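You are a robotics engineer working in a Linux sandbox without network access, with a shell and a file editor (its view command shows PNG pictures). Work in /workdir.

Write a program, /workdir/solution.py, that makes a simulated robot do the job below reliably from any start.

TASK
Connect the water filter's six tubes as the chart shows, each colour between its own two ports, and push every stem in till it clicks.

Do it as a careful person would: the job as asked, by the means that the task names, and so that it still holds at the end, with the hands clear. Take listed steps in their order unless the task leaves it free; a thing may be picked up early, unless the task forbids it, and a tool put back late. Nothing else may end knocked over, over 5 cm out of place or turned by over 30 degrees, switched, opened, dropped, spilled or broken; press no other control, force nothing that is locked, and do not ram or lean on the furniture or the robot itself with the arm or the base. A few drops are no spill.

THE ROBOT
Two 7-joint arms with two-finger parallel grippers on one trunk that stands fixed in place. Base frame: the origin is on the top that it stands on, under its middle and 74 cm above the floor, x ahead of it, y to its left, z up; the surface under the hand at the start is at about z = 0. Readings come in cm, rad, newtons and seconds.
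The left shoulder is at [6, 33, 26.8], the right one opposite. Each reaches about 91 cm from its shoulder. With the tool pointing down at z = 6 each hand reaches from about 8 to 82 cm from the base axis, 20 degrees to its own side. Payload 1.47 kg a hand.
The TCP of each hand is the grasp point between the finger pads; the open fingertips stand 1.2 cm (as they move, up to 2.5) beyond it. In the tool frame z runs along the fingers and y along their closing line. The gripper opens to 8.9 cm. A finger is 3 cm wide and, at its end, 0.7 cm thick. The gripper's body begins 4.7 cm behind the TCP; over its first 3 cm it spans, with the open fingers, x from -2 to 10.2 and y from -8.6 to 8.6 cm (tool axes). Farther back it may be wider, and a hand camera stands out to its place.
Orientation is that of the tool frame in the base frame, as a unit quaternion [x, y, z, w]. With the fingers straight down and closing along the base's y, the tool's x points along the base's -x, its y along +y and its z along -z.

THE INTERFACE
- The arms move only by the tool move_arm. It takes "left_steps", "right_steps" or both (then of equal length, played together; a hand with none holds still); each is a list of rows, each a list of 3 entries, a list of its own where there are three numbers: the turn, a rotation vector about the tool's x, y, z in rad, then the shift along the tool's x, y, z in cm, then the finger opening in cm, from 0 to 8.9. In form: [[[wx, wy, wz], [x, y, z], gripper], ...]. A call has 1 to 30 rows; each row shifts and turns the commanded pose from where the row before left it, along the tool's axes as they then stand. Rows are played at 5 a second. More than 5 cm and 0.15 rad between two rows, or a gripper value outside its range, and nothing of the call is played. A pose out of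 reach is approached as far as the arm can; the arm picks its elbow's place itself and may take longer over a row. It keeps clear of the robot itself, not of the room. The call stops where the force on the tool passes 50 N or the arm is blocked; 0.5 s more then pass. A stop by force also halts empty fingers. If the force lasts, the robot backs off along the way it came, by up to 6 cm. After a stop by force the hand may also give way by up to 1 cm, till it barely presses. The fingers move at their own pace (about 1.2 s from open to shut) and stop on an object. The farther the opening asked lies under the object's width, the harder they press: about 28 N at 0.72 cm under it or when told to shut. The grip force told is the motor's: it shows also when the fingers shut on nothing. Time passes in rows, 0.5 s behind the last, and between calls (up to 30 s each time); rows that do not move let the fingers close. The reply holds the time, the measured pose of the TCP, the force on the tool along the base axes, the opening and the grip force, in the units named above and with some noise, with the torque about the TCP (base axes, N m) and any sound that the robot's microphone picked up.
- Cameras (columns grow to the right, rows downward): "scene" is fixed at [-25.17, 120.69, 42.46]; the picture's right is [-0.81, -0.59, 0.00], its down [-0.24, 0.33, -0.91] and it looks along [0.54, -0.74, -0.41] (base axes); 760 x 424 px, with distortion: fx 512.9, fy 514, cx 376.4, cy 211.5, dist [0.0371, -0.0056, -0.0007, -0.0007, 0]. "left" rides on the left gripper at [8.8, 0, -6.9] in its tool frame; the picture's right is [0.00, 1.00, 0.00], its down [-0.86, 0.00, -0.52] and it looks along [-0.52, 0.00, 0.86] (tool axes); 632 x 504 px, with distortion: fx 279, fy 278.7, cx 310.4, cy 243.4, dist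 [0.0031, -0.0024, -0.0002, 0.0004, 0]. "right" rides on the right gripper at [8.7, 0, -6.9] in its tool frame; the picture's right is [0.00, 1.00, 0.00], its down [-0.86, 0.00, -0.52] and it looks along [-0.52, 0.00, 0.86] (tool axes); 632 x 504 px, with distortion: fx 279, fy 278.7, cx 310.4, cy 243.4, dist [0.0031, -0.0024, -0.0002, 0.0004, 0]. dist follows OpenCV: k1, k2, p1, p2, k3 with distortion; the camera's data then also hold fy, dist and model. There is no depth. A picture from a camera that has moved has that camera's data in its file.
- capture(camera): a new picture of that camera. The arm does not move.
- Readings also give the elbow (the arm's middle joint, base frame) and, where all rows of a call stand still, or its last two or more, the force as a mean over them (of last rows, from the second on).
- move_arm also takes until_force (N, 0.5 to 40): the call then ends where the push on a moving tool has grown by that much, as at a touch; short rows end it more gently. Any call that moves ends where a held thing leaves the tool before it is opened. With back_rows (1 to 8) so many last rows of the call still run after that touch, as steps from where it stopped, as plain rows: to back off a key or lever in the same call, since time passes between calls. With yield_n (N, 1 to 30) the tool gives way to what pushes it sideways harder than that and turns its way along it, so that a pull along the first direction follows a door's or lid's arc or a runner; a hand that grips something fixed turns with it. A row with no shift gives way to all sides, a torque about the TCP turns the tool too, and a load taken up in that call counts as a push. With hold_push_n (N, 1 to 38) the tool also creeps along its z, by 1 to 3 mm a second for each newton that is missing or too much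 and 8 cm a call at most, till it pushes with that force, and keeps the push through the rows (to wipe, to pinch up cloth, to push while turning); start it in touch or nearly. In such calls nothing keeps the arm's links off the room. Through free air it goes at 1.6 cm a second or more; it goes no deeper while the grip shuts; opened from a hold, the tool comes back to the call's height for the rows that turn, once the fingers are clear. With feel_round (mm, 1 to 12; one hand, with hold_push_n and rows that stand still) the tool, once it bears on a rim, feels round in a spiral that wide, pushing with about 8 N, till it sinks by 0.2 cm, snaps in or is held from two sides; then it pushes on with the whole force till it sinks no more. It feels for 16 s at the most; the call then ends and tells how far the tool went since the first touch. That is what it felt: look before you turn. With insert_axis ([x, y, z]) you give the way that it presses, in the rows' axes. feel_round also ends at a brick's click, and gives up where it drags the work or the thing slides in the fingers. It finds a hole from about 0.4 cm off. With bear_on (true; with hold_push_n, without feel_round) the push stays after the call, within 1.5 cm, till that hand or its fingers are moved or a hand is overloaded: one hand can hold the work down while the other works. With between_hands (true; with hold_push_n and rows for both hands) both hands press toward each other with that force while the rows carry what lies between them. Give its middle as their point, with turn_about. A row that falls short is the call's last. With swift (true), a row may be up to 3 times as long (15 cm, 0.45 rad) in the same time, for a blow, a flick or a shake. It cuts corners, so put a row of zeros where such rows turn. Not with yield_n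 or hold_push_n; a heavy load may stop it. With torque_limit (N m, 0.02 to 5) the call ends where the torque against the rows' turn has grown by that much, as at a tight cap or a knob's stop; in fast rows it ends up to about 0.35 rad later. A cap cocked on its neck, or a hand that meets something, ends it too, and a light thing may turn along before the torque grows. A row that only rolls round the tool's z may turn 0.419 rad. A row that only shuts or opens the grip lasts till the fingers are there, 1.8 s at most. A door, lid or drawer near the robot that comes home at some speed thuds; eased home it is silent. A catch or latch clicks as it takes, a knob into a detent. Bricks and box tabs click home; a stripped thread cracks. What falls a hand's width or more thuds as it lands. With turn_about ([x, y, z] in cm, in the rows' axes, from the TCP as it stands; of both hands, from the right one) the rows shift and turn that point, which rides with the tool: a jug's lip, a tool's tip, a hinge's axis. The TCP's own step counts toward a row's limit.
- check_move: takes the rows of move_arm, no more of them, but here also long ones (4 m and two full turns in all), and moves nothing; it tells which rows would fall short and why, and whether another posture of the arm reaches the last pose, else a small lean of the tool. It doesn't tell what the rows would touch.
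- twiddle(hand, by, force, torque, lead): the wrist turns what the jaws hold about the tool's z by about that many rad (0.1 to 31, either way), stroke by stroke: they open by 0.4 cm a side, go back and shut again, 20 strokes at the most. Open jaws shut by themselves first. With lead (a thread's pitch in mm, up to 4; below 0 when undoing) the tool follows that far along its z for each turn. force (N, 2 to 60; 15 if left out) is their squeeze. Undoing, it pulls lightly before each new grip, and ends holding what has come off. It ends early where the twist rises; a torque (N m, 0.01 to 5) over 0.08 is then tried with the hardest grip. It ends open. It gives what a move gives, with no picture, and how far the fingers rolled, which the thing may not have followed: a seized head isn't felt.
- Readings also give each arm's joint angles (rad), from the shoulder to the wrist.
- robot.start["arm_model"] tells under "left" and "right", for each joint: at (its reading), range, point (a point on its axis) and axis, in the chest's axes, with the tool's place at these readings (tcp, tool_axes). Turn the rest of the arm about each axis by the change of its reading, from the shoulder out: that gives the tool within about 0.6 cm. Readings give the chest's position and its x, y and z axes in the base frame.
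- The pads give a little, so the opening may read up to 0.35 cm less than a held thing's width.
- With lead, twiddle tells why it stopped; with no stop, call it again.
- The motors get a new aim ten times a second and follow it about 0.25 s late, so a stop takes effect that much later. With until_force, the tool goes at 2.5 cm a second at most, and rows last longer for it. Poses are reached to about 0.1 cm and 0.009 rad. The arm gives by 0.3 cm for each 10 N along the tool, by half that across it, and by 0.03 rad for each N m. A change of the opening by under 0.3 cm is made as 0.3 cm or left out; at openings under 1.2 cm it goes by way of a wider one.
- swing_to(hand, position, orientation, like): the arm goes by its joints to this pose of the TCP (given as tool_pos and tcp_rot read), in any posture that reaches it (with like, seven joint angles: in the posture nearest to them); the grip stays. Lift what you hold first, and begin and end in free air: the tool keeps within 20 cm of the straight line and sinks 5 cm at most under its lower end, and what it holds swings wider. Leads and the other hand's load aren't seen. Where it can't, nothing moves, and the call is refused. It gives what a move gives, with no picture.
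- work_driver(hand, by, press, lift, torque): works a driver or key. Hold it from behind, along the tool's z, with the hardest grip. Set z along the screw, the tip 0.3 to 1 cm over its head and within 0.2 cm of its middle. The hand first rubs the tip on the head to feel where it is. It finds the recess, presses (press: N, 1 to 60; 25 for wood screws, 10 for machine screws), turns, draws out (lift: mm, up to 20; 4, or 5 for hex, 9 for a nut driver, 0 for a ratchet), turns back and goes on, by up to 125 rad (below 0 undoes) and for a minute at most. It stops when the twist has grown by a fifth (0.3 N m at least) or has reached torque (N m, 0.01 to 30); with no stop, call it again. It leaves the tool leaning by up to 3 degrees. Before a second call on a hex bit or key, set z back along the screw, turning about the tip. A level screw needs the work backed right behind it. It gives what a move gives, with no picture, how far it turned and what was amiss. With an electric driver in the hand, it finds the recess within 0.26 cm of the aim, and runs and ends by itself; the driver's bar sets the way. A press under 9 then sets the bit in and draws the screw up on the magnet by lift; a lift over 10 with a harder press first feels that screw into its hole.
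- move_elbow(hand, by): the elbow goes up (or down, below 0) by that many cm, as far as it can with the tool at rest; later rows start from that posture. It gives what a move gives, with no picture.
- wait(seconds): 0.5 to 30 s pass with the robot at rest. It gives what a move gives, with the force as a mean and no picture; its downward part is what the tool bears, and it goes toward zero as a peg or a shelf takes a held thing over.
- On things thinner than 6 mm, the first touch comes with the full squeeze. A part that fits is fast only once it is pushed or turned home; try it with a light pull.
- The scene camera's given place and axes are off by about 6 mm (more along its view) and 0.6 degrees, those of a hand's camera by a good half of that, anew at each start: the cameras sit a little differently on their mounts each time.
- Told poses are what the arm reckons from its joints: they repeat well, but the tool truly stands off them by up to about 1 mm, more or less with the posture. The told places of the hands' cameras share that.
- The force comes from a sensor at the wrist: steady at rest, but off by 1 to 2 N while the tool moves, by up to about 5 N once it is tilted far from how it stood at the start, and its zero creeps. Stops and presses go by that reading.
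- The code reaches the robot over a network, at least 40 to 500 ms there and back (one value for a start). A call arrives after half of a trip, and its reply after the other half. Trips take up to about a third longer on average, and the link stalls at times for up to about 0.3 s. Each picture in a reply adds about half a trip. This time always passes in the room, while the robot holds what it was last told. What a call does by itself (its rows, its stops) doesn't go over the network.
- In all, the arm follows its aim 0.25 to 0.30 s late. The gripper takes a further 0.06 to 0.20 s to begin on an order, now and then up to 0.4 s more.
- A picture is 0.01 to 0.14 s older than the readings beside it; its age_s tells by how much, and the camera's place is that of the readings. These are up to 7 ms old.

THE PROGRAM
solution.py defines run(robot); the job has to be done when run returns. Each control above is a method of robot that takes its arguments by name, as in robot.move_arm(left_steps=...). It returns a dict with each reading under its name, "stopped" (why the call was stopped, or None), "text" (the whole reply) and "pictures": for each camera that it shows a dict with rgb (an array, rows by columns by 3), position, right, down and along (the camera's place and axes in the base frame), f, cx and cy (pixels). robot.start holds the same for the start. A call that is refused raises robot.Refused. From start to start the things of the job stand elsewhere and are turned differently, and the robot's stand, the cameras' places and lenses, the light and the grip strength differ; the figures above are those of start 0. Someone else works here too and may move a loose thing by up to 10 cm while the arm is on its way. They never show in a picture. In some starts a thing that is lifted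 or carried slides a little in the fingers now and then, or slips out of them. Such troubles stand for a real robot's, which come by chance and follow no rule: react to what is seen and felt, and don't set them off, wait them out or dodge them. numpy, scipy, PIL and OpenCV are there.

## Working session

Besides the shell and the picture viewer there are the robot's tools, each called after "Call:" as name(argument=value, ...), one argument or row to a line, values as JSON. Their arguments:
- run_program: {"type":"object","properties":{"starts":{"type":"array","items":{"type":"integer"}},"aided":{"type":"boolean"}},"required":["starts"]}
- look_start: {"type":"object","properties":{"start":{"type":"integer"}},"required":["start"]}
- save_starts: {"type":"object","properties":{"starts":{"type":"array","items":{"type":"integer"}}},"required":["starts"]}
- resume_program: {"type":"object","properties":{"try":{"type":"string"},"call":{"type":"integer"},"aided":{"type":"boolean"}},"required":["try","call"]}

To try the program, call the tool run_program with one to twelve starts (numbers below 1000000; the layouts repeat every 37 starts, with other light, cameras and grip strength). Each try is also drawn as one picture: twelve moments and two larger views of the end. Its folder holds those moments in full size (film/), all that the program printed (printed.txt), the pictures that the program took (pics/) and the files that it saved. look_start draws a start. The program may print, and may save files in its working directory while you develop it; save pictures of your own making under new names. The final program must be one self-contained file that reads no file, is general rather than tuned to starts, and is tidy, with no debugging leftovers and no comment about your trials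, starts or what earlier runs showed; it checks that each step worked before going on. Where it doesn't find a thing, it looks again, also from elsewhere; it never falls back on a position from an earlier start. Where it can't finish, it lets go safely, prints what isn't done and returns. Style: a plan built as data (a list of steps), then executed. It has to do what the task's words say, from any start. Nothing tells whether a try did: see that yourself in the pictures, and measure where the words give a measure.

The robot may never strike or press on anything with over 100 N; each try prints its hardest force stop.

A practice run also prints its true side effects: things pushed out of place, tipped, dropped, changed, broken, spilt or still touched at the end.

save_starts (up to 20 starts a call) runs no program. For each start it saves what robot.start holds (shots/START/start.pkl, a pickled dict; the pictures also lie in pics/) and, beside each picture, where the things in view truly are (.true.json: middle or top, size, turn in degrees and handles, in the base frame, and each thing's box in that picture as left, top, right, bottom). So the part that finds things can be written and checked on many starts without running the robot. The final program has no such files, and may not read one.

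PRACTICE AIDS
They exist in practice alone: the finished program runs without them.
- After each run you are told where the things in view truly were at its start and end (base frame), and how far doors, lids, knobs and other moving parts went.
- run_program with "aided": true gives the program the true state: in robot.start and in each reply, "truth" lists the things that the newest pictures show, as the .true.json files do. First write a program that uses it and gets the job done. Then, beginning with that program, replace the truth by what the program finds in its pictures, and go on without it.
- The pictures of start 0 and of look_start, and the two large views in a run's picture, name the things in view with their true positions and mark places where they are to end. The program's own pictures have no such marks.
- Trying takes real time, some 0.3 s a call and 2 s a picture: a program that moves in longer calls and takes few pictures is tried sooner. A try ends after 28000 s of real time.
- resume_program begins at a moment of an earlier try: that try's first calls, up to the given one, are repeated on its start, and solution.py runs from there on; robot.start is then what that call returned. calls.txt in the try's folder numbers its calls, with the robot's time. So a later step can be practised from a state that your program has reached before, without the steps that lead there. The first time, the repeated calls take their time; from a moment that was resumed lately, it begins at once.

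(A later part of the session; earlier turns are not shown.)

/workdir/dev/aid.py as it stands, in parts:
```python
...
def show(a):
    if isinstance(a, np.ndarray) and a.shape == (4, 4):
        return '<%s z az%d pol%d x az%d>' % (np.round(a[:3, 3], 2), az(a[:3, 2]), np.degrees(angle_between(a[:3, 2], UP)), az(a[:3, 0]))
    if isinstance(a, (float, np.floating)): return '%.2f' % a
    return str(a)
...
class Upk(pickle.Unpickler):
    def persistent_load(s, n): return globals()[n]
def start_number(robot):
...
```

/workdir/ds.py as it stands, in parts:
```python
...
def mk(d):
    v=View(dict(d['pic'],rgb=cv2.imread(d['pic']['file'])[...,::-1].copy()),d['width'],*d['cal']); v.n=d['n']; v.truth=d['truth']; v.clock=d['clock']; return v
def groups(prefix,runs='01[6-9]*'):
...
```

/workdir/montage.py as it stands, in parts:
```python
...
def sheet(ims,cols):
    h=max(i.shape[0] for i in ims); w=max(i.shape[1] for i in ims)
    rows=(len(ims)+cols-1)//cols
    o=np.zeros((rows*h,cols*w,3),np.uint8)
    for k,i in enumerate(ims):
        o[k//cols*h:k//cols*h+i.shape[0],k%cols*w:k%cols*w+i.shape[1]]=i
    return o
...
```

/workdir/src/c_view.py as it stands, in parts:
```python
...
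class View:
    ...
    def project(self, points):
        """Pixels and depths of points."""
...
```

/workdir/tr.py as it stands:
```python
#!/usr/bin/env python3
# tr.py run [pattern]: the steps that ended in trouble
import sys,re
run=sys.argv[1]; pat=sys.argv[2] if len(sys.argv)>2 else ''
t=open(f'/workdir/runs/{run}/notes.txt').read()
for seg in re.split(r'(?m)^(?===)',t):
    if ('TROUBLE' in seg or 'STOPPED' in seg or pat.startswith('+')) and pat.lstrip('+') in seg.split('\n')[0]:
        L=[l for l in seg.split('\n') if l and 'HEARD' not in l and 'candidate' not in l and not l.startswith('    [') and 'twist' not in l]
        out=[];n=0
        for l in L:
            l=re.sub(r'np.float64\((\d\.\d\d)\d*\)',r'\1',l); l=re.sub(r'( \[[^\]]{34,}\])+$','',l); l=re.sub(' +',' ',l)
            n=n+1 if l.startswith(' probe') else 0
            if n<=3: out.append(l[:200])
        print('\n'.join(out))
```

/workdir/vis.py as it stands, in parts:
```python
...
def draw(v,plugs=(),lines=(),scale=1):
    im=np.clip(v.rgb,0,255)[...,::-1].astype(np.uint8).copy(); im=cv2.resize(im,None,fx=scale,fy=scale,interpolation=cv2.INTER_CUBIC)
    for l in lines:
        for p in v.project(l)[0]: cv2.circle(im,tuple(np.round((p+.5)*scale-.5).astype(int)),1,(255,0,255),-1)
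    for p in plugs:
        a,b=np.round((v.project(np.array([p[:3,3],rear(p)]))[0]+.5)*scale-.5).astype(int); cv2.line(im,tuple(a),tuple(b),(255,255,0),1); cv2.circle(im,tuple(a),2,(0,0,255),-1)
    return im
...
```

Call:
run_program(
  starts=[0,2,7,21,24,3,10,16,28,31],
  aided=true,
)

```text
start 0: the program ran to its end; ended at 1215 s after 755 calls; force stops 0; side effects: none; picture: runs/017_start0/film.png
truly, at the start (base frame, cm): red tube middle [19.7, 83.1, 0.4]; red stem plug middle [7.2, 85.2, 0.7], turned 80.0 degrees; red stem plug middle [32.3, 81.0, 0.7], turned 80.0 degrees; yellow tube middle [31.5, 7.1, 0.5]; yellow stem plug middle [20.8, 7.0, 0.7], turned 90.0 degrees; yellow stem plug middle [42.2, 7.1, 0.7], turned 90.0 degrees; green tube middle [30.4, 84.6, 0.5]; green stem plug middle [19.8, 84.1, 0.7], turned 93.0 degrees; green stem plug middle [41.1, 85.2, 0.7], turned 93.0 degrees; blue tube middle [39.8, 19.1, 0.4]; blue stem plug middle [25.1, 18.5, 0.7], turned 92.0 degrees; blue stem plug middle [54.4, 19.6, 0.7], turned 92.0 degrees; black tube middle [32.7, 77.4, 0.4]; black stem plug middle [18.3, 80.4, 0.7], turned 79.0 degrees; black stem plug middle [47.1, 74.5, 0.7], turned 79.0 degrees; white tube middle [22.5, 15.8, 0.4]
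truly, at the end (base frame, cm): red tube middle [28.4, 64.2, 12.9]; red stem plug middle [34.1, 68.5, 6.8], turned 63.0 degrees; red stem plug middle [22.6, 60.5, 6.8], turned -120.0 degrees; yellow tube middle [40.9, 57.1, 12.2]; yellow stem plug middle [39.8, 53.0, 6.8], turned -176.0 degrees; yellow stem plug middle [39.8, 60.5, 6.8], turned -57.0 degrees; green tube middle [22.7, 48.6, 12.5]; green stem plug middle [22.6, 53.0, 6.8], turned 164.0 degrees; green stem plug middle [22.6, 44.2, 6.8], turned -149.0 degrees; blue tube middle [31.1, 38.8, 13.3]; blue stem plug middle [39.7, 42.1, 6.8], turned -35.0 degrees; blue stem plug middle [22.6, 35.4, 6.8], turned -11.0 degrees; black tube middle [38.4, 37.0, 13.1]; black stem plug middle [37.2, 27.6, 6.8], turned 162.0 degrees; black stem plug middle [39.8, 46.3, 6.8], turned 149.0 degrees; white tube middle [33.5, 31.3, 12.9]
filled 12 clock 1214.7 ['white/faucet: the plug is not where it was']

start 2: the program ran to its end; ended at 1042 s after 680 calls; force stops 0; side effects: none; picture: runs/017_start2/film.png
truly, at the start (base frame, cm): red tube middle [22.8, 77.4, 0.4]; red stem plug middle [10.2, 75.5, 0.7], turned 99.0 degrees; red stem plug middle [35.3, 79.4, 0.7], turned 99.0 degrees; yellow tube middle [23.9, 13.2, 0.9]; yellow stem plug middle [33.4, 8.3, 0.7], turned -117.0 degrees; green tube middle [21.0, 86.4, 0.5]; green stem plug middle [10.6, 83.8, 0.7], turned 104.0 degrees; green stem plug middle [31.4, 88.9, 0.7], turned 104.0 degrees; blue tube middle [28.3, 21.0, 0.4]; blue stem plug middle [13.6, 21.4, 0.7], turned 88.0 degrees; blue stem plug middle [43.0, 20.5, 0.7], turned 88.0 degrees; black tube middle [32.3, 80.4, 0.4]; black stem plug middle [17.6, 81.2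, 0.7], turned 87.0 degrees; black stem plug middle [47.0, 79.6, 0.7], turned 87.0 degrees; white tube middle [20.2, 12.5, 0.4]; white stem plug middle [7.6, 11.0, 0.7], turned 97.0 degrees
truly, at the end (base frame, cm): red tube middle [28.4, 64.2, 12.9]; red stem plug middle [22.6, 60.5, 6.8], turned 60.0 degrees; red stem plug middle [34.2, 68.5, 6.8], turned 163.0 degrees; yellow tube middle [33.6, 51.1, 13.0]; yellow stem plug middle [39.8, 53.0, 6.8], turned -39.0 degrees; yellow stem plug middle [23.7, 48.5, 14.1], turned -77.0 degrees; green tube middle [22.7, 48.6, 12.5]; green stem plug middle [22.6, 53.0, 6.8], turned 167.0 degrees; green stem plug middle [22.6, 44.2, 6.8], turned -150.0 degrees; blue tube middle [31.3, 38.5, 13.3]; blue stem plug middle [22.6, 35.4, 6.9], turned 104.0 degrees; blue stem plug middle [39.8, 42.1, 6.8], turned -166.0 degrees; black tube middle [38.5, 36.9, 13.1]; black stem plug middle [39.8, 46.3, 6.8], turned -31.0 degrees; black stem plug middle [37.2, 27.6, 6.8], turned -35.0 degrees; white tube middle [32.2, 35.6, 13.4]
filled 10 clock 1041.9 ['white/polisher out: the plug is not in the fingers', 'white/faucet: the free plug is not seen', 'white/faucet: the free plug is not seen', 'white/faucet: the free plug is not seen', 'yellow/sediment out: there is no way to take the free plug', 'yellow/sediment out: there is no way to take the free plug', 'yellow/sediment out: there is no way to take the free plug']

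start 7: the program ran to its end; ended at 1418 s after 745 calls; force stops 0; side effects: none; picture: runs/017_start7/film.png
truly, at the start (base frame, cm): red tube middle [36.8, 84.8, 0.4]; red stem plug middle [24.3, 83.1, 0.7], turned 98.0 degrees; red stem plug middle [49.3, 87.2, 0.7], turned 103.0 degrees; yellow tube middle [38.9, 7.1, 0.5]; yellow stem plug middle [28.4, 9.4, 0.7], turned 78.0 degrees; yellow stem plug middle [49.4, 4.9, 0.7], turned 78.0 degrees; green tube middle [22.3, 79.3, 0.7]; green stem plug middle [13.2, 73.7, 0.7], turned 122.0 degrees; green stem plug middle [31.1, 85.4, 1.1], turned 123.0 degrees; blue tube middle [41.7, 21.7, 0.4]; blue stem plug middle [27.1, 19.6, 0.7], turned 98.0 degrees; blue stem plug middle [56.2, 23.8, 0.7], turned 98.0 degrees; black tube middle [43.9, 78.3, 0.4]; black stem plug middle [29.4, 76.3, 0.7], turned 98.0 degrees; black stem plug middle [58.5, 80.4, 0.7], turned 98.0 degrees; white tube middle [38.3, 16.0, 0.4]
truly, at the end (base frame, cm): red tube middle [28.4, 64.2, 12.9]; red stem plug middle [34.2, 68.5, 6.8], turned -22.0 degrees; red stem plug middle [22.6, 60.5, 6.8], turned -120.0 degrees; yellow tube middle [39.7, 57.2, 12.7]; yellow stem plug middle [39.8, 53.1, 6.9], turned -167.0 degrees; yellow stem plug middle [39.8, 60.6, 6.8], turned -177.0 degrees; green tube middle [22.6, 48.7, 12.5]; green stem plug middle [22.6, 44.2, 6.8], turned -10.0 degrees; green stem plug middle [22.6, 53.0, 6.8], turned 5.0 degrees; blue tube middle [31.2, 38.7, 13.3]; blue stem plug middle [39.7, 42.1, 6.8], turned -31.0 degrees; blue stem plug middle [22.6, 35.4, 6.9], turned -32.0 degrees; black tube middle [38.4, 36.9, 13.1]; black stem plug middle [39.8, 46.3, 6.8], turned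 -15.0 degrees; black stem plug middle [37.2, 27.5, 6.8], turned -1.0 degrees; white tube middle [33.5, 31.4, 12.7]
filled 12 clock 1417.5 []

start 21: the program ran to its end; ended at 1579 s after 944 calls; force stops 0; side effects: none; picture: runs/017_start21/film.png
truly, at the start (base frame, cm): red tube middle [43.0, 86.1, 0.9]; red stem plug middle [30.5, 87.5, 1.3], turned 80.0 degrees; red stem plug middle [55.7, 85.9, 0.7], turned 91.0 degrees; yellow tube middle [35.2, 7.9, 0.5]; yellow stem plug middle [24.6, 6.4, 0.7], turned 98.0 degrees; yellow stem plug middle [45.8, 9.4, 0.7], turned 98.0 degrees; green tube middle [34.2, 87.9, 0.5]; green stem plug middle [23.6, 85.9, 0.7], turned 100.0 degrees; green stem plug middle [44.7, 89.8, 0.7], turned 100.0 degrees; blue tube middle [39.2, 20.0, 0.4]; blue stem plug middle [24.5, 20.2, 0.7], turned 89.0 degrees; blue stem plug middle [53.9, 19.8, 0.7], turned 89.0 degrees; black tube middle [28.0, 81.0, 0.5]; black stem plug middle [14.9, 74.4, 0.7], turned 115.0 degrees; black stem plug middle [40.8, 88.1, 1.3], turned 120.0 degrees; white tube middle [21.8, 17.0, 0.4]
truly, at the end (base frame, cm): red tube middle [28.4, 64.2, 12.9]; red stem plug middle [34.2, 68.5, 6.8], turned -24.0 degrees; red stem plug middle [22.6, 60.5, 6.8], turned -135.0 degrees; yellow tube middle [39.9, 57.4, 12.6]; yellow stem plug middle [39.8, 53.0, 6.8], turned -168.0 degrees; yellow stem plug middle [39.8, 60.5, 6.8], turned -161.0 degrees; green tube middle [22.5, 53.4, 17.5]; green stem plug middle [22.0, 54.8, 28.1], turned -153.0 degrees; green stem plug middle [22.6, 53.0, 6.8], turned -153.0 degrees; blue tube middle [31.2, 38.6, 13.4]; blue stem plug middle [39.8, 42.1, 6.9], turned -34.0 degrees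; blue stem plug middle [22.6, 35.4, 6.9], turned -54.0 degrees; black tube middle [38.6, 36.7, 13.0]; black stem plug middle [37.2, 27.5, 6.8], turned 54.0 degrees; black stem plug middle [39.8, 46.3, 6.8], turned -90.0 degrees; white tube middle [33.5, 31.4, 12.8]
filled 11 clock 1578.6 ['green/membrane in: the tube is not seen', 'green/membrane in: the tube is not seen', 'green/membrane in: the tube is not seen', 'green/carbon out: the tube is not seen', 'green/carbon out: the tube is not seen', 'blue/membrane pure: the plug is not in the fingers']

start 24: the program ran to its end; ended at 1217 s after 756 calls; force stops 0; side effects: none; picture: runs/017_start24/film.png
truly, at the start (base frame, cm): red tube middle [37.2, 78.3, 0.9]; red stem plug middle [27.4, 86.3, 0.7], turned -129.0 degrees; red stem plug middle [47.8, 71.2, 0.7], turned -124.0 degrees; yellow tube middle [25.2, 10.1, 0.5]; yellow stem plug middle [35.9, 9.4, 0.7], turned 86.0 degrees; green tube middle [40.1, 86.8, 0.5]; green stem plug middle [29.6, 88.7, 0.7], turned 78.0 degrees; green stem plug middle [50.7, 85.4, 0.7], turned 84.0 degrees; blue tube middle [45.9, 19.5, 0.4]; blue stem plug middle [31.2, 20.0, 0.7], turned 88.0 degrees; blue stem plug middle [60.5, 19.0, 0.7], turned 88.0 degrees; black tube middle [30.5, 77.5, 0.4]; black stem plug middle [15.8, 77.0, 0.7], turned 94.0 degrees; black stem plug middle [45.2, 77.3, 0.7], turned 87.0 degrees; white tube middle [19.3, 18.4, 0.4]; white stem plug middle [31.3, 14.5, 0.7], turned 72.0 degrees
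truly, at the end (base frame, cm): red tube middle [28.4, 64.2, 12.9]; red stem plug middle [34.2, 68.5, 6.8], turned -26.0 degrees; red stem plug middle [22.6, 60.5, 6.9], turned -129.0 degrees; yellow tube middle [39.8, 57.1, 12.7]; yellow stem plug middle [39.8, 53.0, 6.8], turned -168.0 degrees; yellow stem plug middle [39.8, 60.5, 6.8], turned -177.0 degrees; green tube middle [22.7, 48.5, 12.6]; green stem plug middle [22.6, 53.0, 6.9], turned 140.0 degrees; green stem plug middle [22.6, 44.2, 6.9], turned -157.0 degrees; blue tube middle [31.1, 38.8, 13.3]; blue stem plug middle [39.8, 42.1, 6.9], turned -33.0 degrees; blue stem plug middle [22.6, 35.4, 6.8], turned 0.0 degrees; black tube middle [38.5, 36.9, 13.1]; black stem plug middle [39.8, 46.3, 6.8], turned -21.0 degrees; black stem plug middle [37.2, 27.5, 6.8], turned -16.0 degrees; white tube middle [33.5, 31.4, 12.8]
filled 12 clock 1216.6 ['green/carbon out: there is no room for the fingers', 'white/faucet: the plug is not where it was']

start 3: the program ran to its end; ended at 1327 s after 853 calls; force stops 0; side effects: none; picture: runs/017_start3/film.png
truly, at the start (base frame, cm): red tube middle [25.0, 80.8, 0.9]; red stem plug middle [16.7, 71.1, 0.7], turned 140.0 degrees; red stem plug middle [33.4, 90.2, 0.9], turned 134.0 degrees; yellow tube middle [20.3, 17.5, 0.5]; yellow stem plug middle [31.0, 16.6, 0.7], turned 85.0 degrees; green tube middle [35.3, 86.3, 0.5]; green stem plug middle [24.8, 88.5, 0.7], turned 78.0 degrees; green stem plug middle [45.8, 84.1, 0.7], turned 78.0 degrees; blue tube middle [38.7, 18.4, 0.4]; blue stem plug middle [24.0, 18.7, 0.7], turned 89.0 degrees; blue stem plug middle [53.4, 18.1, 0.7], turned 89.0 degrees; black tube middle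 [31.7, 82.9, 0.8]; black stem plug middle [20.0, 91.7, 2.3], turned 52.0 degrees; black stem plug middle [43.2, 73.9, 0.7], turned 52.0 degrees; white tube middle [41.6, 13.0, 0.4]; white stem plug middle [28.9, 13.3, 0.7], turned 89.0 degrees
truly, at the end (base frame, cm): red tube middle [28.4, 64.3, 12.9]; red stem plug middle [22.6, 60.5, 6.8], turned 63.0 degrees; red stem plug middle [34.2, 68.5, 6.8], turned 153.0 degrees; yellow tube middle [39.8, 57.1, 12.8]; yellow stem plug middle [39.8, 53.0, 6.8], turned -168.0 degrees; yellow stem plug middle [39.8, 60.5, 6.9], turned -178.0 degrees; green tube middle [22.7, 48.5, 12.6]; green stem plug middle [22.6, 53.0, 6.9], turned 156.0 degrees; green stem plug middle [22.6, 44.2, 6.9], turned -151.0 degrees; blue tube middle [31.2, 38.6, 13.4]; blue stem plug middle [39.8, 42.1, 6.9], turned -25.0 degrees; blue stem plug middle [22.6, 35.4, 6.9], turned -62.0 degrees; black tube middle [38.5, 36.9, 13.1]; black stem plug middle [39.8, 46.3, 6.8], turned -17.0 degrees; black stem plug middle [37.2, 27.5, 6.8], turned -8.0 degrees; white tube middle [33.5, 31.3, 12.8]
filled 12 clock 1327.3 ['blue/membrane pure: the arm did not get through with the plug', 'red/supply: the bore was not found']

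start 10: the program ran to its end; ended at 1302 s after 730 calls; force stops 0; side effects: none; picture: runs/017_start10/film.png
truly, at the start (base frame, cm): red tube middle [21.9, 81.5, 0.4]; red stem plug middle [9.3, 79.9, 0.7], turned 98.0 degrees; red stem plug middle [34.5, 83.2, 0.7], turned 97.0 degrees; yellow tube middle [37.1, 8.7, 0.5]; yellow stem plug middle [26.6, 6.5, 0.7], turned 102.0 degrees; yellow stem plug middle [47.5, 10.9, 0.7], turned 102.0 degrees; green tube middle [32.7, 88.3, 0.5]; green stem plug middle [22.0, 88.0, 0.7], turned 92.0 degrees; green stem plug middle [43.4, 88.6, 0.7], turned 92.0 degrees; blue tube middle [26.6, 17.4, 0.4]; blue stem plug middle [41.1, 19.9, 0.7], turned 100.0 degrees; black tube middle [46.1, 77.5, 0.4]; black stem plug middle [31.4, 78.0, 0.7], turned 88.0 degrees; black stem plug middle [60.8, 77.0, 0.7], turned 88.0 degrees; white tube middle [20.1, 19.3, 0.7]; white stem plug middle [32.4, 16.3, 0.8], turned 76.0 degrees
truly, at the end (base frame, cm): red tube middle [28.4, 64.3, 13.0]; red stem plug middle [34.2, 68.5, 6.8], turned -19.0 degrees; red stem plug middle [22.6, 60.5, 6.9], turned -121.0 degrees; yellow tube middle [39.8, 57.1, 12.7]; yellow stem plug middle [39.8, 60.5, 6.8], turned 14.0 degrees; yellow stem plug middle [39.8, 53.0, 6.8], turned 12.0 degrees; green tube middle [22.6, 48.5, 12.5]; green stem plug middle [22.6, 44.2, 6.9], turned 29.0 degrees; green stem plug middle [22.6, 53.0, 6.8], turned -9.0 degrees; blue tube middle [31.1, 38.7, 13.3]; blue stem plug middle [39.8, 42.1, 6.8], turned -31.0 degrees; blue stem plug middle [22.6, 35.4, 6.9], turned -53.0 degrees; black tube middle [38.5, 36.9, 13.1]; black stem plug middle [39.8, 46.3, 6.8], turned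 -14.0 degrees; black stem plug middle [37.2, 27.5, 6.8], turned -3.0 degrees; white tube middle [33.5, 31.1, 12.8]
filled 12 clock 1301.4 []

start 16: the program ran to its end; ended at 1056 s after 690 calls; force stops 0; side effects: none; picture: runs/017_start16/film.png
truly, at the start (base frame, cm): red tube middle [24.1, 82.9, 0.4]; red stem plug middle [11.4, 84.2, 0.7], turned 84.0 degrees; red stem plug middle [36.7, 81.6, 0.7], turned 84.0 degrees; yellow tube middle [23.6, 7.7, 0.5]; yellow stem plug middle [34.2, 9.1, 0.7], turned 97.0 degrees; green tube middle [38.5, 86.1, 0.5]; green stem plug middle [28.0, 88.2, 0.7], turned 79.0 degrees; green stem plug middle [49.0, 84.0, 0.7], turned 79.0 degrees; blue tube middle [41.1, 18.0, 1.0]; blue stem plug middle [28.4, 10.7, 0.7], turned 118.0 degrees; blue stem plug middle [53.8, 25.4, 0.7], turned 121.0 degrees; black tube middle [29.4, 76.9, 0.4]; black stem plug middle [14.7, 77.8, 0.7], turned 87.0 degrees; black stem plug middle [44.1, 76.0, 0.7], turned 87.0 degrees; white tube middle [25.1, 17.3, 0.5]; white stem plug middle [37.8, 17.2, 0.7], turned 89.0 degrees
truly, at the end (base frame, cm): red tube middle [28.4, 64.3, 12.9]; red stem plug middle [34.2, 68.5, 6.8], turned -28.0 degrees; red stem plug middle [22.6, 60.5, 6.8], turned -120.0 degrees; yellow tube middle [39.7, 57.1, 12.7]; yellow stem plug middle [39.8, 53.0, 6.8], turned -164.0 degrees; yellow stem plug middle [39.8, 60.6, 6.8], turned 179.0 degrees; green tube middle [22.7, 48.6, 12.5]; green stem plug middle [22.6, 53.0, 6.9], turned 164.0 degrees; green stem plug middle [22.6, 44.2, 6.8], turned -151.0 degrees; blue tube middle [31.1, 38.8, 13.3]; blue stem plug middle [22.6, 35.4, 6.9], turned 166.0 degrees; blue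 stem plug middle [39.7, 42.1, 6.9], turned 150.0 degrees; black tube middle [38.5, 36.9, 13.1]; black stem plug middle [37.2, 27.5, 6.8], turned 170.0 degrees; black stem plug middle [39.8, 46.3, 6.8], turned 165.0 degrees; white tube middle [33.5, 31.3, 12.8]
filled 12 clock 1056.1 ['white/faucet: the plug is not where it was', 'yellow/carbon in: the plug is not in the fingers']

start 28: the program ran to its end; ended at 1159 s after 670 calls; force stops 0; side effects: none; picture: runs/017_start28/film.png
truly, at the start (base frame, cm): red tube middle [42.9, 84.0, 0.4]; red stem plug middle [30.5, 81.1, 0.7], turned 103.0 degrees; red stem plug middle [55.2, 87.0, 0.7], turned 103.0 degrees; yellow tube middle [30.5, 9.0, 0.5]; yellow stem plug middle [19.8, 9.2, 0.7], turned 89.0 degrees; yellow stem plug middle [41.2, 8.8, 0.7], turned 89.0 degrees; green tube middle [23.7, 84.3, 0.5]; green stem plug middle [13.5, 81.0, 0.7], turned 108.0 degrees; green stem plug middle [33.8, 87.6, 0.7], turned 108.0 degrees; blue tube middle [39.2, 19.5, 0.4]; blue stem plug middle [24.5, 19.5, 0.7], turned 90.0 degrees; blue stem plug middle [53.9, 19.5, 0.7], turned 90.0 degrees; black tube middle [38.2, 79.6, 0.4]; black stem plug middle [23.5, 79.8, 0.7], turned 89.0 degrees; black stem plug middle [52.9, 79.4, 0.7], turned 89.0 degrees; white tube middle [45.6, 11.2, 0.4]
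truly, at the end (base frame, cm): red tube middle [33.5, 64.3, 12.9]; red stem plug middle [39.2, 68.5, 6.8], turned 89.0 degrees; red stem plug middle [27.6, 60.5, 6.8], turned -122.0 degrees; yellow tube middle [44.8, 57.1, 12.7]; yellow stem plug middle [44.8, 53.0, 6.9], turned -158.0 degrees; yellow stem plug middle [44.8, 60.5, 6.8], turned -177.0 degrees; green tube middle [27.7, 48.5, 12.5]; green stem plug middle [27.6, 44.2, 6.8], turned 48.0 degrees; green stem plug middle [27.6, 53.0, 6.8], turned -44.0 degrees; blue tube middle [36.1, 38.7, 13.3]; blue stem plug middle [44.8, 42.1, 6.9], turned -30.0 degrees; blue stem plug middle [27.6, 35.4, 6.9], turned -31.0 degrees; black tube middle [43.5, 36.9, 13.1]; black stem plug middle [44.8, 46.3, 6.8], turned -7.0 degrees; black stem plug middle [42.2, 27.5, 6.8], turned -8.0 degrees; white tube middle [38.4, 31.1, 12.9]
filled 12 clock 1158.4 ['white/faucet: the plug is not where it was']

start 31: the program ran to its end; ended at 941 s after 641 calls; force stops 0; side effects: none; picture: runs/017_start31/film.png
truly, at the start (base frame, cm): red tube middle [22.8, 82.0, 0.5]; red stem plug middle [10.1, 82.9, 0.7], turned 86.0 degrees; red stem plug middle [35.5, 81.0, 0.7], turned 87.0 degrees; yellow tube middle [31.2, 7.4, 0.5]; yellow stem plug middle [20.5, 7.3, 0.7], turned 90.0 degrees; yellow stem plug middle [41.9, 7.5, 0.7], turned 90.0 degrees; green tube middle [34.9, 77.0, 1.5]; green stem plug middle [31.4, 66.9, 1.9], turned -17.0 degrees; green stem plug middle [39.1, 86.8, 0.7], turned -11.0 degrees; blue tube middle [41.9, 21.6, 0.4]; blue stem plug middle [27.2, 21.0, 0.7], turned 94.0 degrees; blue stem plug middle [56.6, 21.4, 0.7], turned 89.0 degrees; black tube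 middle [26.4, 76.8, 0.4]; black stem plug middle [11.7, 76.8, 0.7], turned 90.0 degrees; black stem plug middle [41.1, 76.7, 0.7], turned 90.0 degrees; white tube middle [23.1, 12.2, 0.4]
truly, at the end (base frame, cm): red tube middle [28.4, 64.2, 12.9]; red stem plug middle [34.2, 68.5, 6.8], turned -1.0 degrees; red stem plug middle [22.6, 60.5, 6.8], turned -133.0 degrees; yellow tube middle [39.8, 57.1, 12.8]; yellow stem plug middle [39.8, 53.0, 7.0], turned -169.0 degrees; yellow stem plug middle [39.8, 60.5, 6.8], turned -179.0 degrees; green tube middle [22.4, 48.9, 12.5]; green stem plug middle [22.6, 53.0, 6.8], turned -96.0 degrees; green stem plug middle [22.6, 44.2, 6.8], turned 106.0 degrees; blue tube middle [41.9, 21.6, 0.4]; blue stem plug middle [27.2, 21.0, 0.7], turned 94.0 degrees; blue stem plug middle [56.6, 21.4, 0.7], turned 89.0 degrees; black tube middle [38.5, 36.9, 13.1]; black stem plug middle [37.2, 27.5, 6.8], turned 167.0 degrees; black stem plug middle [39.8, 46.3, 6.8], turned 166.0 degrees; white tube middle [33.5, 31.3, 12.8]
filled 10 clock 941.1 ['blue/membrane pure: there is no way to take the tube', 'blue/membrane pure: there is no way to take the tube', 'blue/membrane pure: there is no way to take the tube', 'blue/polisher in: there is no way to take the tube', 'blue/polisher in: there is no way to take the tube', 'blue/polisher in: there is no way to take the tube', 'black/drain: the plug is not where it was']
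```

```bash
cd /workdir; python3 tr.py 017_start2 | cut -c1-170 | grep -v "^ push\|^ more\|^w 1"; python3 tr.py 017_start31 | cut -c1-170| grep -v "^ push\|^ more\|^w 1"; grep -A12 "== plug_in green" runs/017_start21/notes.txt | sed 's/  */ /g' | cut -c1-130 | head -30
```

```text
== plug_in white polisher out faucet at call 120 clock 185.70 real 479.94
 loose white <[35.06 14.25 0.7 ] z az6 pol90 x az0> <[ 5.46 10.77 0.7 ] z az-172 pol90 x az98>
first white polisher out 1.14 0.28 <[0.29 0. 4.69] z az0 pol26 x az0> <[ 5.46 10.77 0.7 ] z az-172 pol90 x az98> <[39.83 35.42 4.7 ] z az-180 pol180 x az60>
 last look <[ 5.55 10.78 0.92] z az-173 pol92 x az-174> 0.76 0.74 0.02 [0.58 0.63] moved [ 0.22 -0. -0.1 ]
 TRUE in hand tip [-0.19 0.03 0.17] ang [2.06 0.45] w 1.40
STOPPED 136 move_arm stopped in row 5 (left hand): the held thing left the tool; the commanded pose is now the measured one
TROUBLE 136 the plug is not in the fingers
== plug_in white faucet polisher out at call 177 clock 275.90 real 725.33
 free white <[29.21 30.53 31.71] z az-159 pol36 x az111> 0.36 0.29 [0.48 0.34]
 free white <[23.53 24.51 21.57] z az-146 pol88 x az124> 0.28 0.28 [0.4 0.33 0.26]
 free white <[24.17 25.44 22.84] z az-151 pol72 x az119> 0.27 0.30 [0.35 0.31 0.27]
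 free white <[24.23 25.48 22.88] z az-151 pol71 x az118> 0.27 0.30 [0.31 0.27 0.35]
 free white <[23.95 25.59 23.16] z az-153 pol69 x az117> 0.26 0.31 [0.26 0.29 0.32]
TROUBLE 198 the free plug is not seen
== plug_in white faucet polisher out at call 200 clock 307.90 real 796.90
 free white <[22.66 23.26 20.28] z az-145 pol82 x az125> 0.29 0.31 [0.2 0.58]
 free white <[23.5 24.59 22.09] z az-146 pol84 x az124> 0.36 0.29 [0.22 0.55 0.58]
 free white <[23.45 24.48 22.07] z az-145 pol82 x az125> 0.52 0.29 [0.56 0.57 0.57]
 free white <[23.45 24.48 22.11] z az-145 pol82 x az125> 0.48 0.29 [0.57 0.58 0.44]
 free white <[23.45 24.48 22.12] z az-146 pol82 x az124> 0.49 0.30 [0.58 0.44 0.62]
TROUBLE 219 the free plug is not seen
== plug_in white faucet polisher out at call 221 clock 338.00 real 862.52
 free white <[23.44 24.47 22. ] z az-144 pol86 x az126> 0.46 0.29 [0.51 0.5 ]
 free white <[23.45 24.45 21.97] z az-143 pol87 x az127> 0.50 0.29 [0.51 0.5 0.62]
REFUSED 233 swing_to it found no way there; nothing moved
 free white <[23.43 24.5 22.1 ] z az-146 pol83 x az124> 0.52 0.31 [0.49 0.63 0.57]
 free white <[23.45 24.53 22.15] z az-145 pol80 x az125> 0.54 0.31 [0.62 0.58 0.54]
 free white <[23.45 24.53 22.12] z az-146 pol81 x az124> 0.53 0.29 [0.58 0.54 0.62]
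TROUBLE 242 the free plug is not seen
== plug_in yellow sediment out carbon in at call 413 clock 639.70 real 1697.91
 free yellow <[40. 53.43 30.48] z az26 pol2 x az90> 0.53 0.53 [0.48 0.7 ]
TROUBLE 420 there is no way to take the free plug
== plug_in yellow sediment out carbon in at call 422 clock 654.50 real 1729.46
 free yellow <[40. 53.54 30.33] z az60 pol4 x az90> 0.52 0.52 [0.68 0.48]
TROUBLE 429 there is no way to take the free plug
== plug_in yellow sediment out carbon in at call 431 clock 669.80 real 1762.85
 free yellow <[40. 53.43 30.45] z az26 pol2 x az90> 0.53 0.53 [0.48 0.69]
TROUBLE 438 there is no way to take the free plug
== plug_in blue membrane pure polisher in at call 220 clock 331.70 real 896.25
 loose blue <[24.95 20.9 0.7 ] z az-175 pol90 x az0> <[58.8 21.46 0.7 ] z az-1 pol90 x az-91>
TROUBLE 227 there is no way to take the tube
== plug_in blue membrane pure polisher in at call 229 clock 343.70 real 920.11
 loose blue <[24.97 20.92 0.7 ] z az-175 pol90 x az-85> <[58.75 21.47 0.7 ] z az-1 pol90 x az-91>
TROUBLE 236 there is no way to take the tube
== plug_in blue membrane pure polisher in at call 238 clock 355.40 real 948.33
 loose blue <[24.94 20.9 0.7 ] z az-175 pol90 x az0> <[58.74 21.52 0.7 ] z az-1 pol90 x az-91>
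TROUBLE 245 there is no way to take the tube
== plug_in blue polisher in membrane pure at call 247 clock 366.90 real 973.32
 loose blue <[24.95 20.91 0.7 ] z az-175 pol90 x az0> <[58.75 21.49 0.7 ] z az-1 pol90 x az-91>
TROUBLE 254 there is no way to take the tube
== plug_in blue polisher in membrane pure at call 256 clock 378.80 real 995.80
 loose blue <[24.95 20.93 0.7 ] z az-175 pol90 x az0> <[58.76 21.49 0.7 ] z az-1 pol90 x az-91>
TROUBLE 263 there is no way to take the tube
== plug_in blue polisher in membrane pure at call 265 clock 390.20 real 1017.99
 loose blue <[24.97 20.95 0.7 ] z az-175 pol90 x az0> <[58.73 21.48 0.7 ] z az-2 pol90 x az-92>
TROUBLE 272 there is no way to take the tube
== plug_in black drain membrane waste at call 440 clock 654.90 real 1743.70
 free black <[40.78 29.2 -0.77] z az-57 pol157 x az-92> 0.41 0.54 [0.45 0.42]
second black drain 3.50 <[2. 0. 4.9] z az0 pol32 x az0> <[40.78 29.2 -0.77] z az-57 pol157 x az-41> <[37.07 27.6 4.68] z az-106 pol180 x az-60>
 across <[39.41 29.63 -0.03] z az-105 pol162 x az-44> 0.08 drift 0.08 1.03
TROUBLE 454 the plug is not where it was
== plug_in green membrane in carbon out at call 23 clock 35.90 real 69.75
 candidate green <[21.48 85.56 0.93] z az-169 pol87 x az11> 0.69 0.54 0.31 0.43
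 candidate green <[21.47 85.57 0.92] z az-169 pol87 x az101> 0.69 0.54 0.31 0.44
 candidate green <[21.48 85.56 0.94] z az-169 pol87 x az101> 0.69 0.54 0.32 0.44
 candidate green <[41.53 88.67 1.6 ] z az-158 pol77 x az22> 0.51 0.08 0.08 0.16
 candidate green <[41.52 88.67 1.62] z az-159 pol77 x az21> 0.51 0.14 0.08 0.16
 candidate green <[27.23 86.64 0.71] z az10 pol90 x az10> 0.38 0.04 0.08 0.15
 candidate green <[21.46 85.57 0.89] z az-169 pol87 x az11> 0.69 0.54 0.29 0.42
 candidate green <[21.46 85.58 0.91] z az-169 pol87 x az101> 0.69 0.54 0.30 0.43
 candidate green <[21.46 85.58 0.91] z az-169 pol87 x az101> 0.69 0.54 0.30 0.43
 candidate green <[41.45 88.64 1.58] z az-157 pol77 x az23> 0.49 0.17 0.11 0.18
 candidate green <[41.45 88.65 1.55] z az-157 pol78 x az23> 0.49 0.17 0.11 0.18
 candidate green <[27.26 86.59 0.78] z az9 pol89 x az-171> 0.39 0.02 0.08 0.15
--
== plug_in green membrane in carbon out at call 71 clock 139.10 real 296.24
 candidate green <[21.46 85.57 0.83] z az-169 pol88 x az11> 0.70 0.53 0.31 0.43
 candidate green <[21.47 85.58 0.89] z az-169 pol87 x az101> 0.70 0.53 0.31 0.44
 candidate green <[21.47 85.58 0.89] z az-169 pol87 x az101> 0.70 0.53 0.31 0.43
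 candidate green <[41.43 88.6 1.64] z az-157 pol77 x az23> 0.49 0.20 0.13 0.20
 candidate green <[41.45 88.66 1.52] z az-158 pol78 x az22> 0.49 0.20 0.12 0.20
 candidate green <[45.99 67.36 5.13] z az120 pol26 x az-60> 0.44 -0.74 0.03 0.09
 candidate green <[21.48 85.57 0.89] z az-169 pol87 x az11> 0.70 0.50 0.29 0.41
 candidate green <[21.48 85.57 0.9 ] z az-169 pol87 x az101> 0.70 0.50 0.30 0.42
 candidate green <[21.48 85.57 0.92] z az-169 pol86 x az101> 0.70 0.50 0.29 0.42
 candidate green <[41.44 88.61 1.78] z az-158 pol75 x az22> 0.49 0.20 0.11 0.18
 candidate green <[41.53 88.66 1.67] z az-159 pol76 x az21> 0.48 0.20 0.11 0.18
 candidate green <[27.31 86.75 0.68] z az11 pol90 x az11> 0.39 0.05 0.08 0.15
--
== plug_in green membrane in carbon out at call 120 clock 233.80 real 499.52
 candidate green <[21.52 85.52 0.96] z az-168 pol87 x az12> 0.67 0.50 0.26 0.39
```

```bash
cd /workdir && export OMP_NUM_THREADS=1 OPENBLAS_NUM_THREADS=1; cat > show.py <<'EOF'
# show.py run n1 n2 ... : logged pictures side by side (crop around a point with @x,y,z)
from ds import *
def views_at(run,ns):
    D={d['n']:d for g in groups('',run) for d in g['views']}; return [mk(D[min(D,key=lambda m:abs(m-n))]) for n in ns]
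def crop(v,im,pt,s,w=640,h=480):
    c=(v.project(np.array(pt,float))[0]*s).astype(int); x0=int(np.clip(c[0]-w//2,0,max(0,im.shape[1]-w))); y0=int(np.clip(c[1]-h//2,0,max(0,im.shape[0]-h))); return cv2.copyMakeBorder(im,0,h,0,w,0)[y0:y0+h,x0:x0+w]
if __name__=='__main__':
    ims=[]; pt=None; s=2
    for a in sys.argv[1:]:
        if a.startswith('@'): pt=[float(x) for x in a[1:].split(',')]
        elif a.startswith('x'): s=float(a[1:])
        elif '_' in a: run=a
        else:
            v=views_at(run,[int(a)])[0]; print(run,v.n,'eye',v.eye)
            ims.append(crop(v,draw(v,scale=s),pt,s) if pt else cv2.resize(draw(v),(640,480)))
    cv2.imwrite('v/a.png',sheet(ims,2 if len(ims) in(2,4) else 3))
EOF
python3 show.py 017_start21 @34,87,1 26 29 017_start2 @30,30,18 x1.5 230 234
```

```text
Traceback (most recent call last):
  File "/workdir/show.py", line 14, in <module>
    v=views_at(run,[int(a)])[0]; print(run,v.n,'eye',v.eye)
      ~~~~~~~~^^^^^^^^^^^^^^
  File "/workdir/show.py", line 4, in views_at
    D={d['n']:d for g in groups('',run) for d in g['views']}; return [mk(D[min(D,key=lambda m:abs(m-n))]) for n in ns]
                         ~~~~~~^^^^^^^^
  File "/workdir/ds.py", line 21, in groups
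    if not os.path.exists(f): pickle.dump(build(os.path.basename(r)),open(f,'wb'))
                                          ~~~~~^^^^^^^^^^^^^^^^^^^^^
  File "/workdir/ds.py", line 6, in build
    job=state(S[-1]); groups=[]; prev=None
  File "/workdir/lib.py", line 18, in state
    def state(path): return Upk(open(path,'rb')).load()[0]
                            ~~~~~~~~~~~~~~~~~~~~~~~~~^^
  File "<string>", line 51, in persistent_load
KeyError: 'Dev'
```

View /workdir/v/a.png

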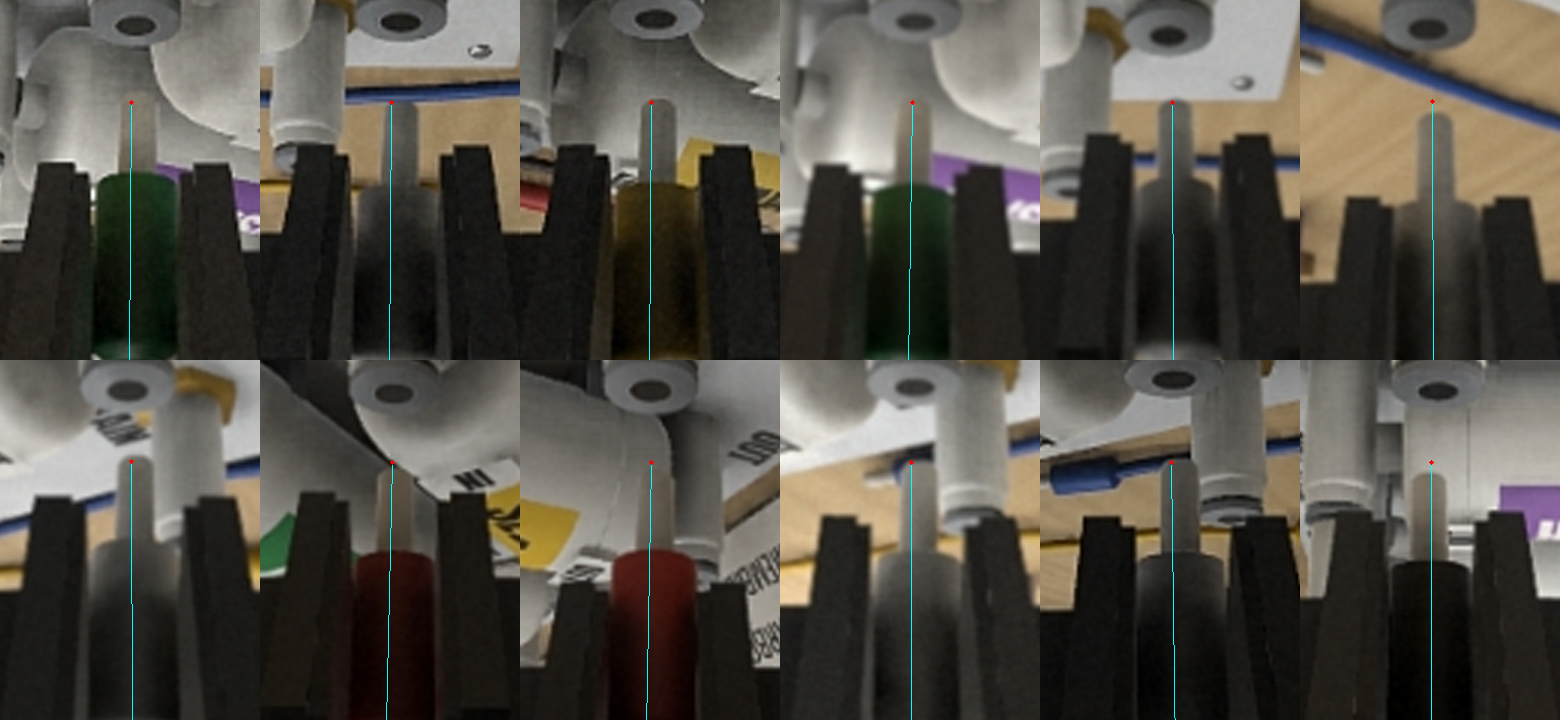

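```bash
cd /workdir && export OMP_NUM_THREADS=1 OPENBLAS_NUM_THREADS=1; sed -i 's/def persistent_load(s, n): return globals()\[n\]/def persistent_load(s, n): return globals().get(n, Aided)/' dev/aid.py; rm -f runs/017*/groups.pkl; python3 show.py 017_start21 @34,87,1 26 29 017_start2 @30,30,18 x1.5 230 234
```

```text
017_start21 26 eye [38.34 67.92 32.03]
017_start21 29 eye [21.75 82.23 34.95]
017_start2 231 eye [21.19 35.44 57.66]
017_start2 236 eye [46.8  28.64 61.11]
```

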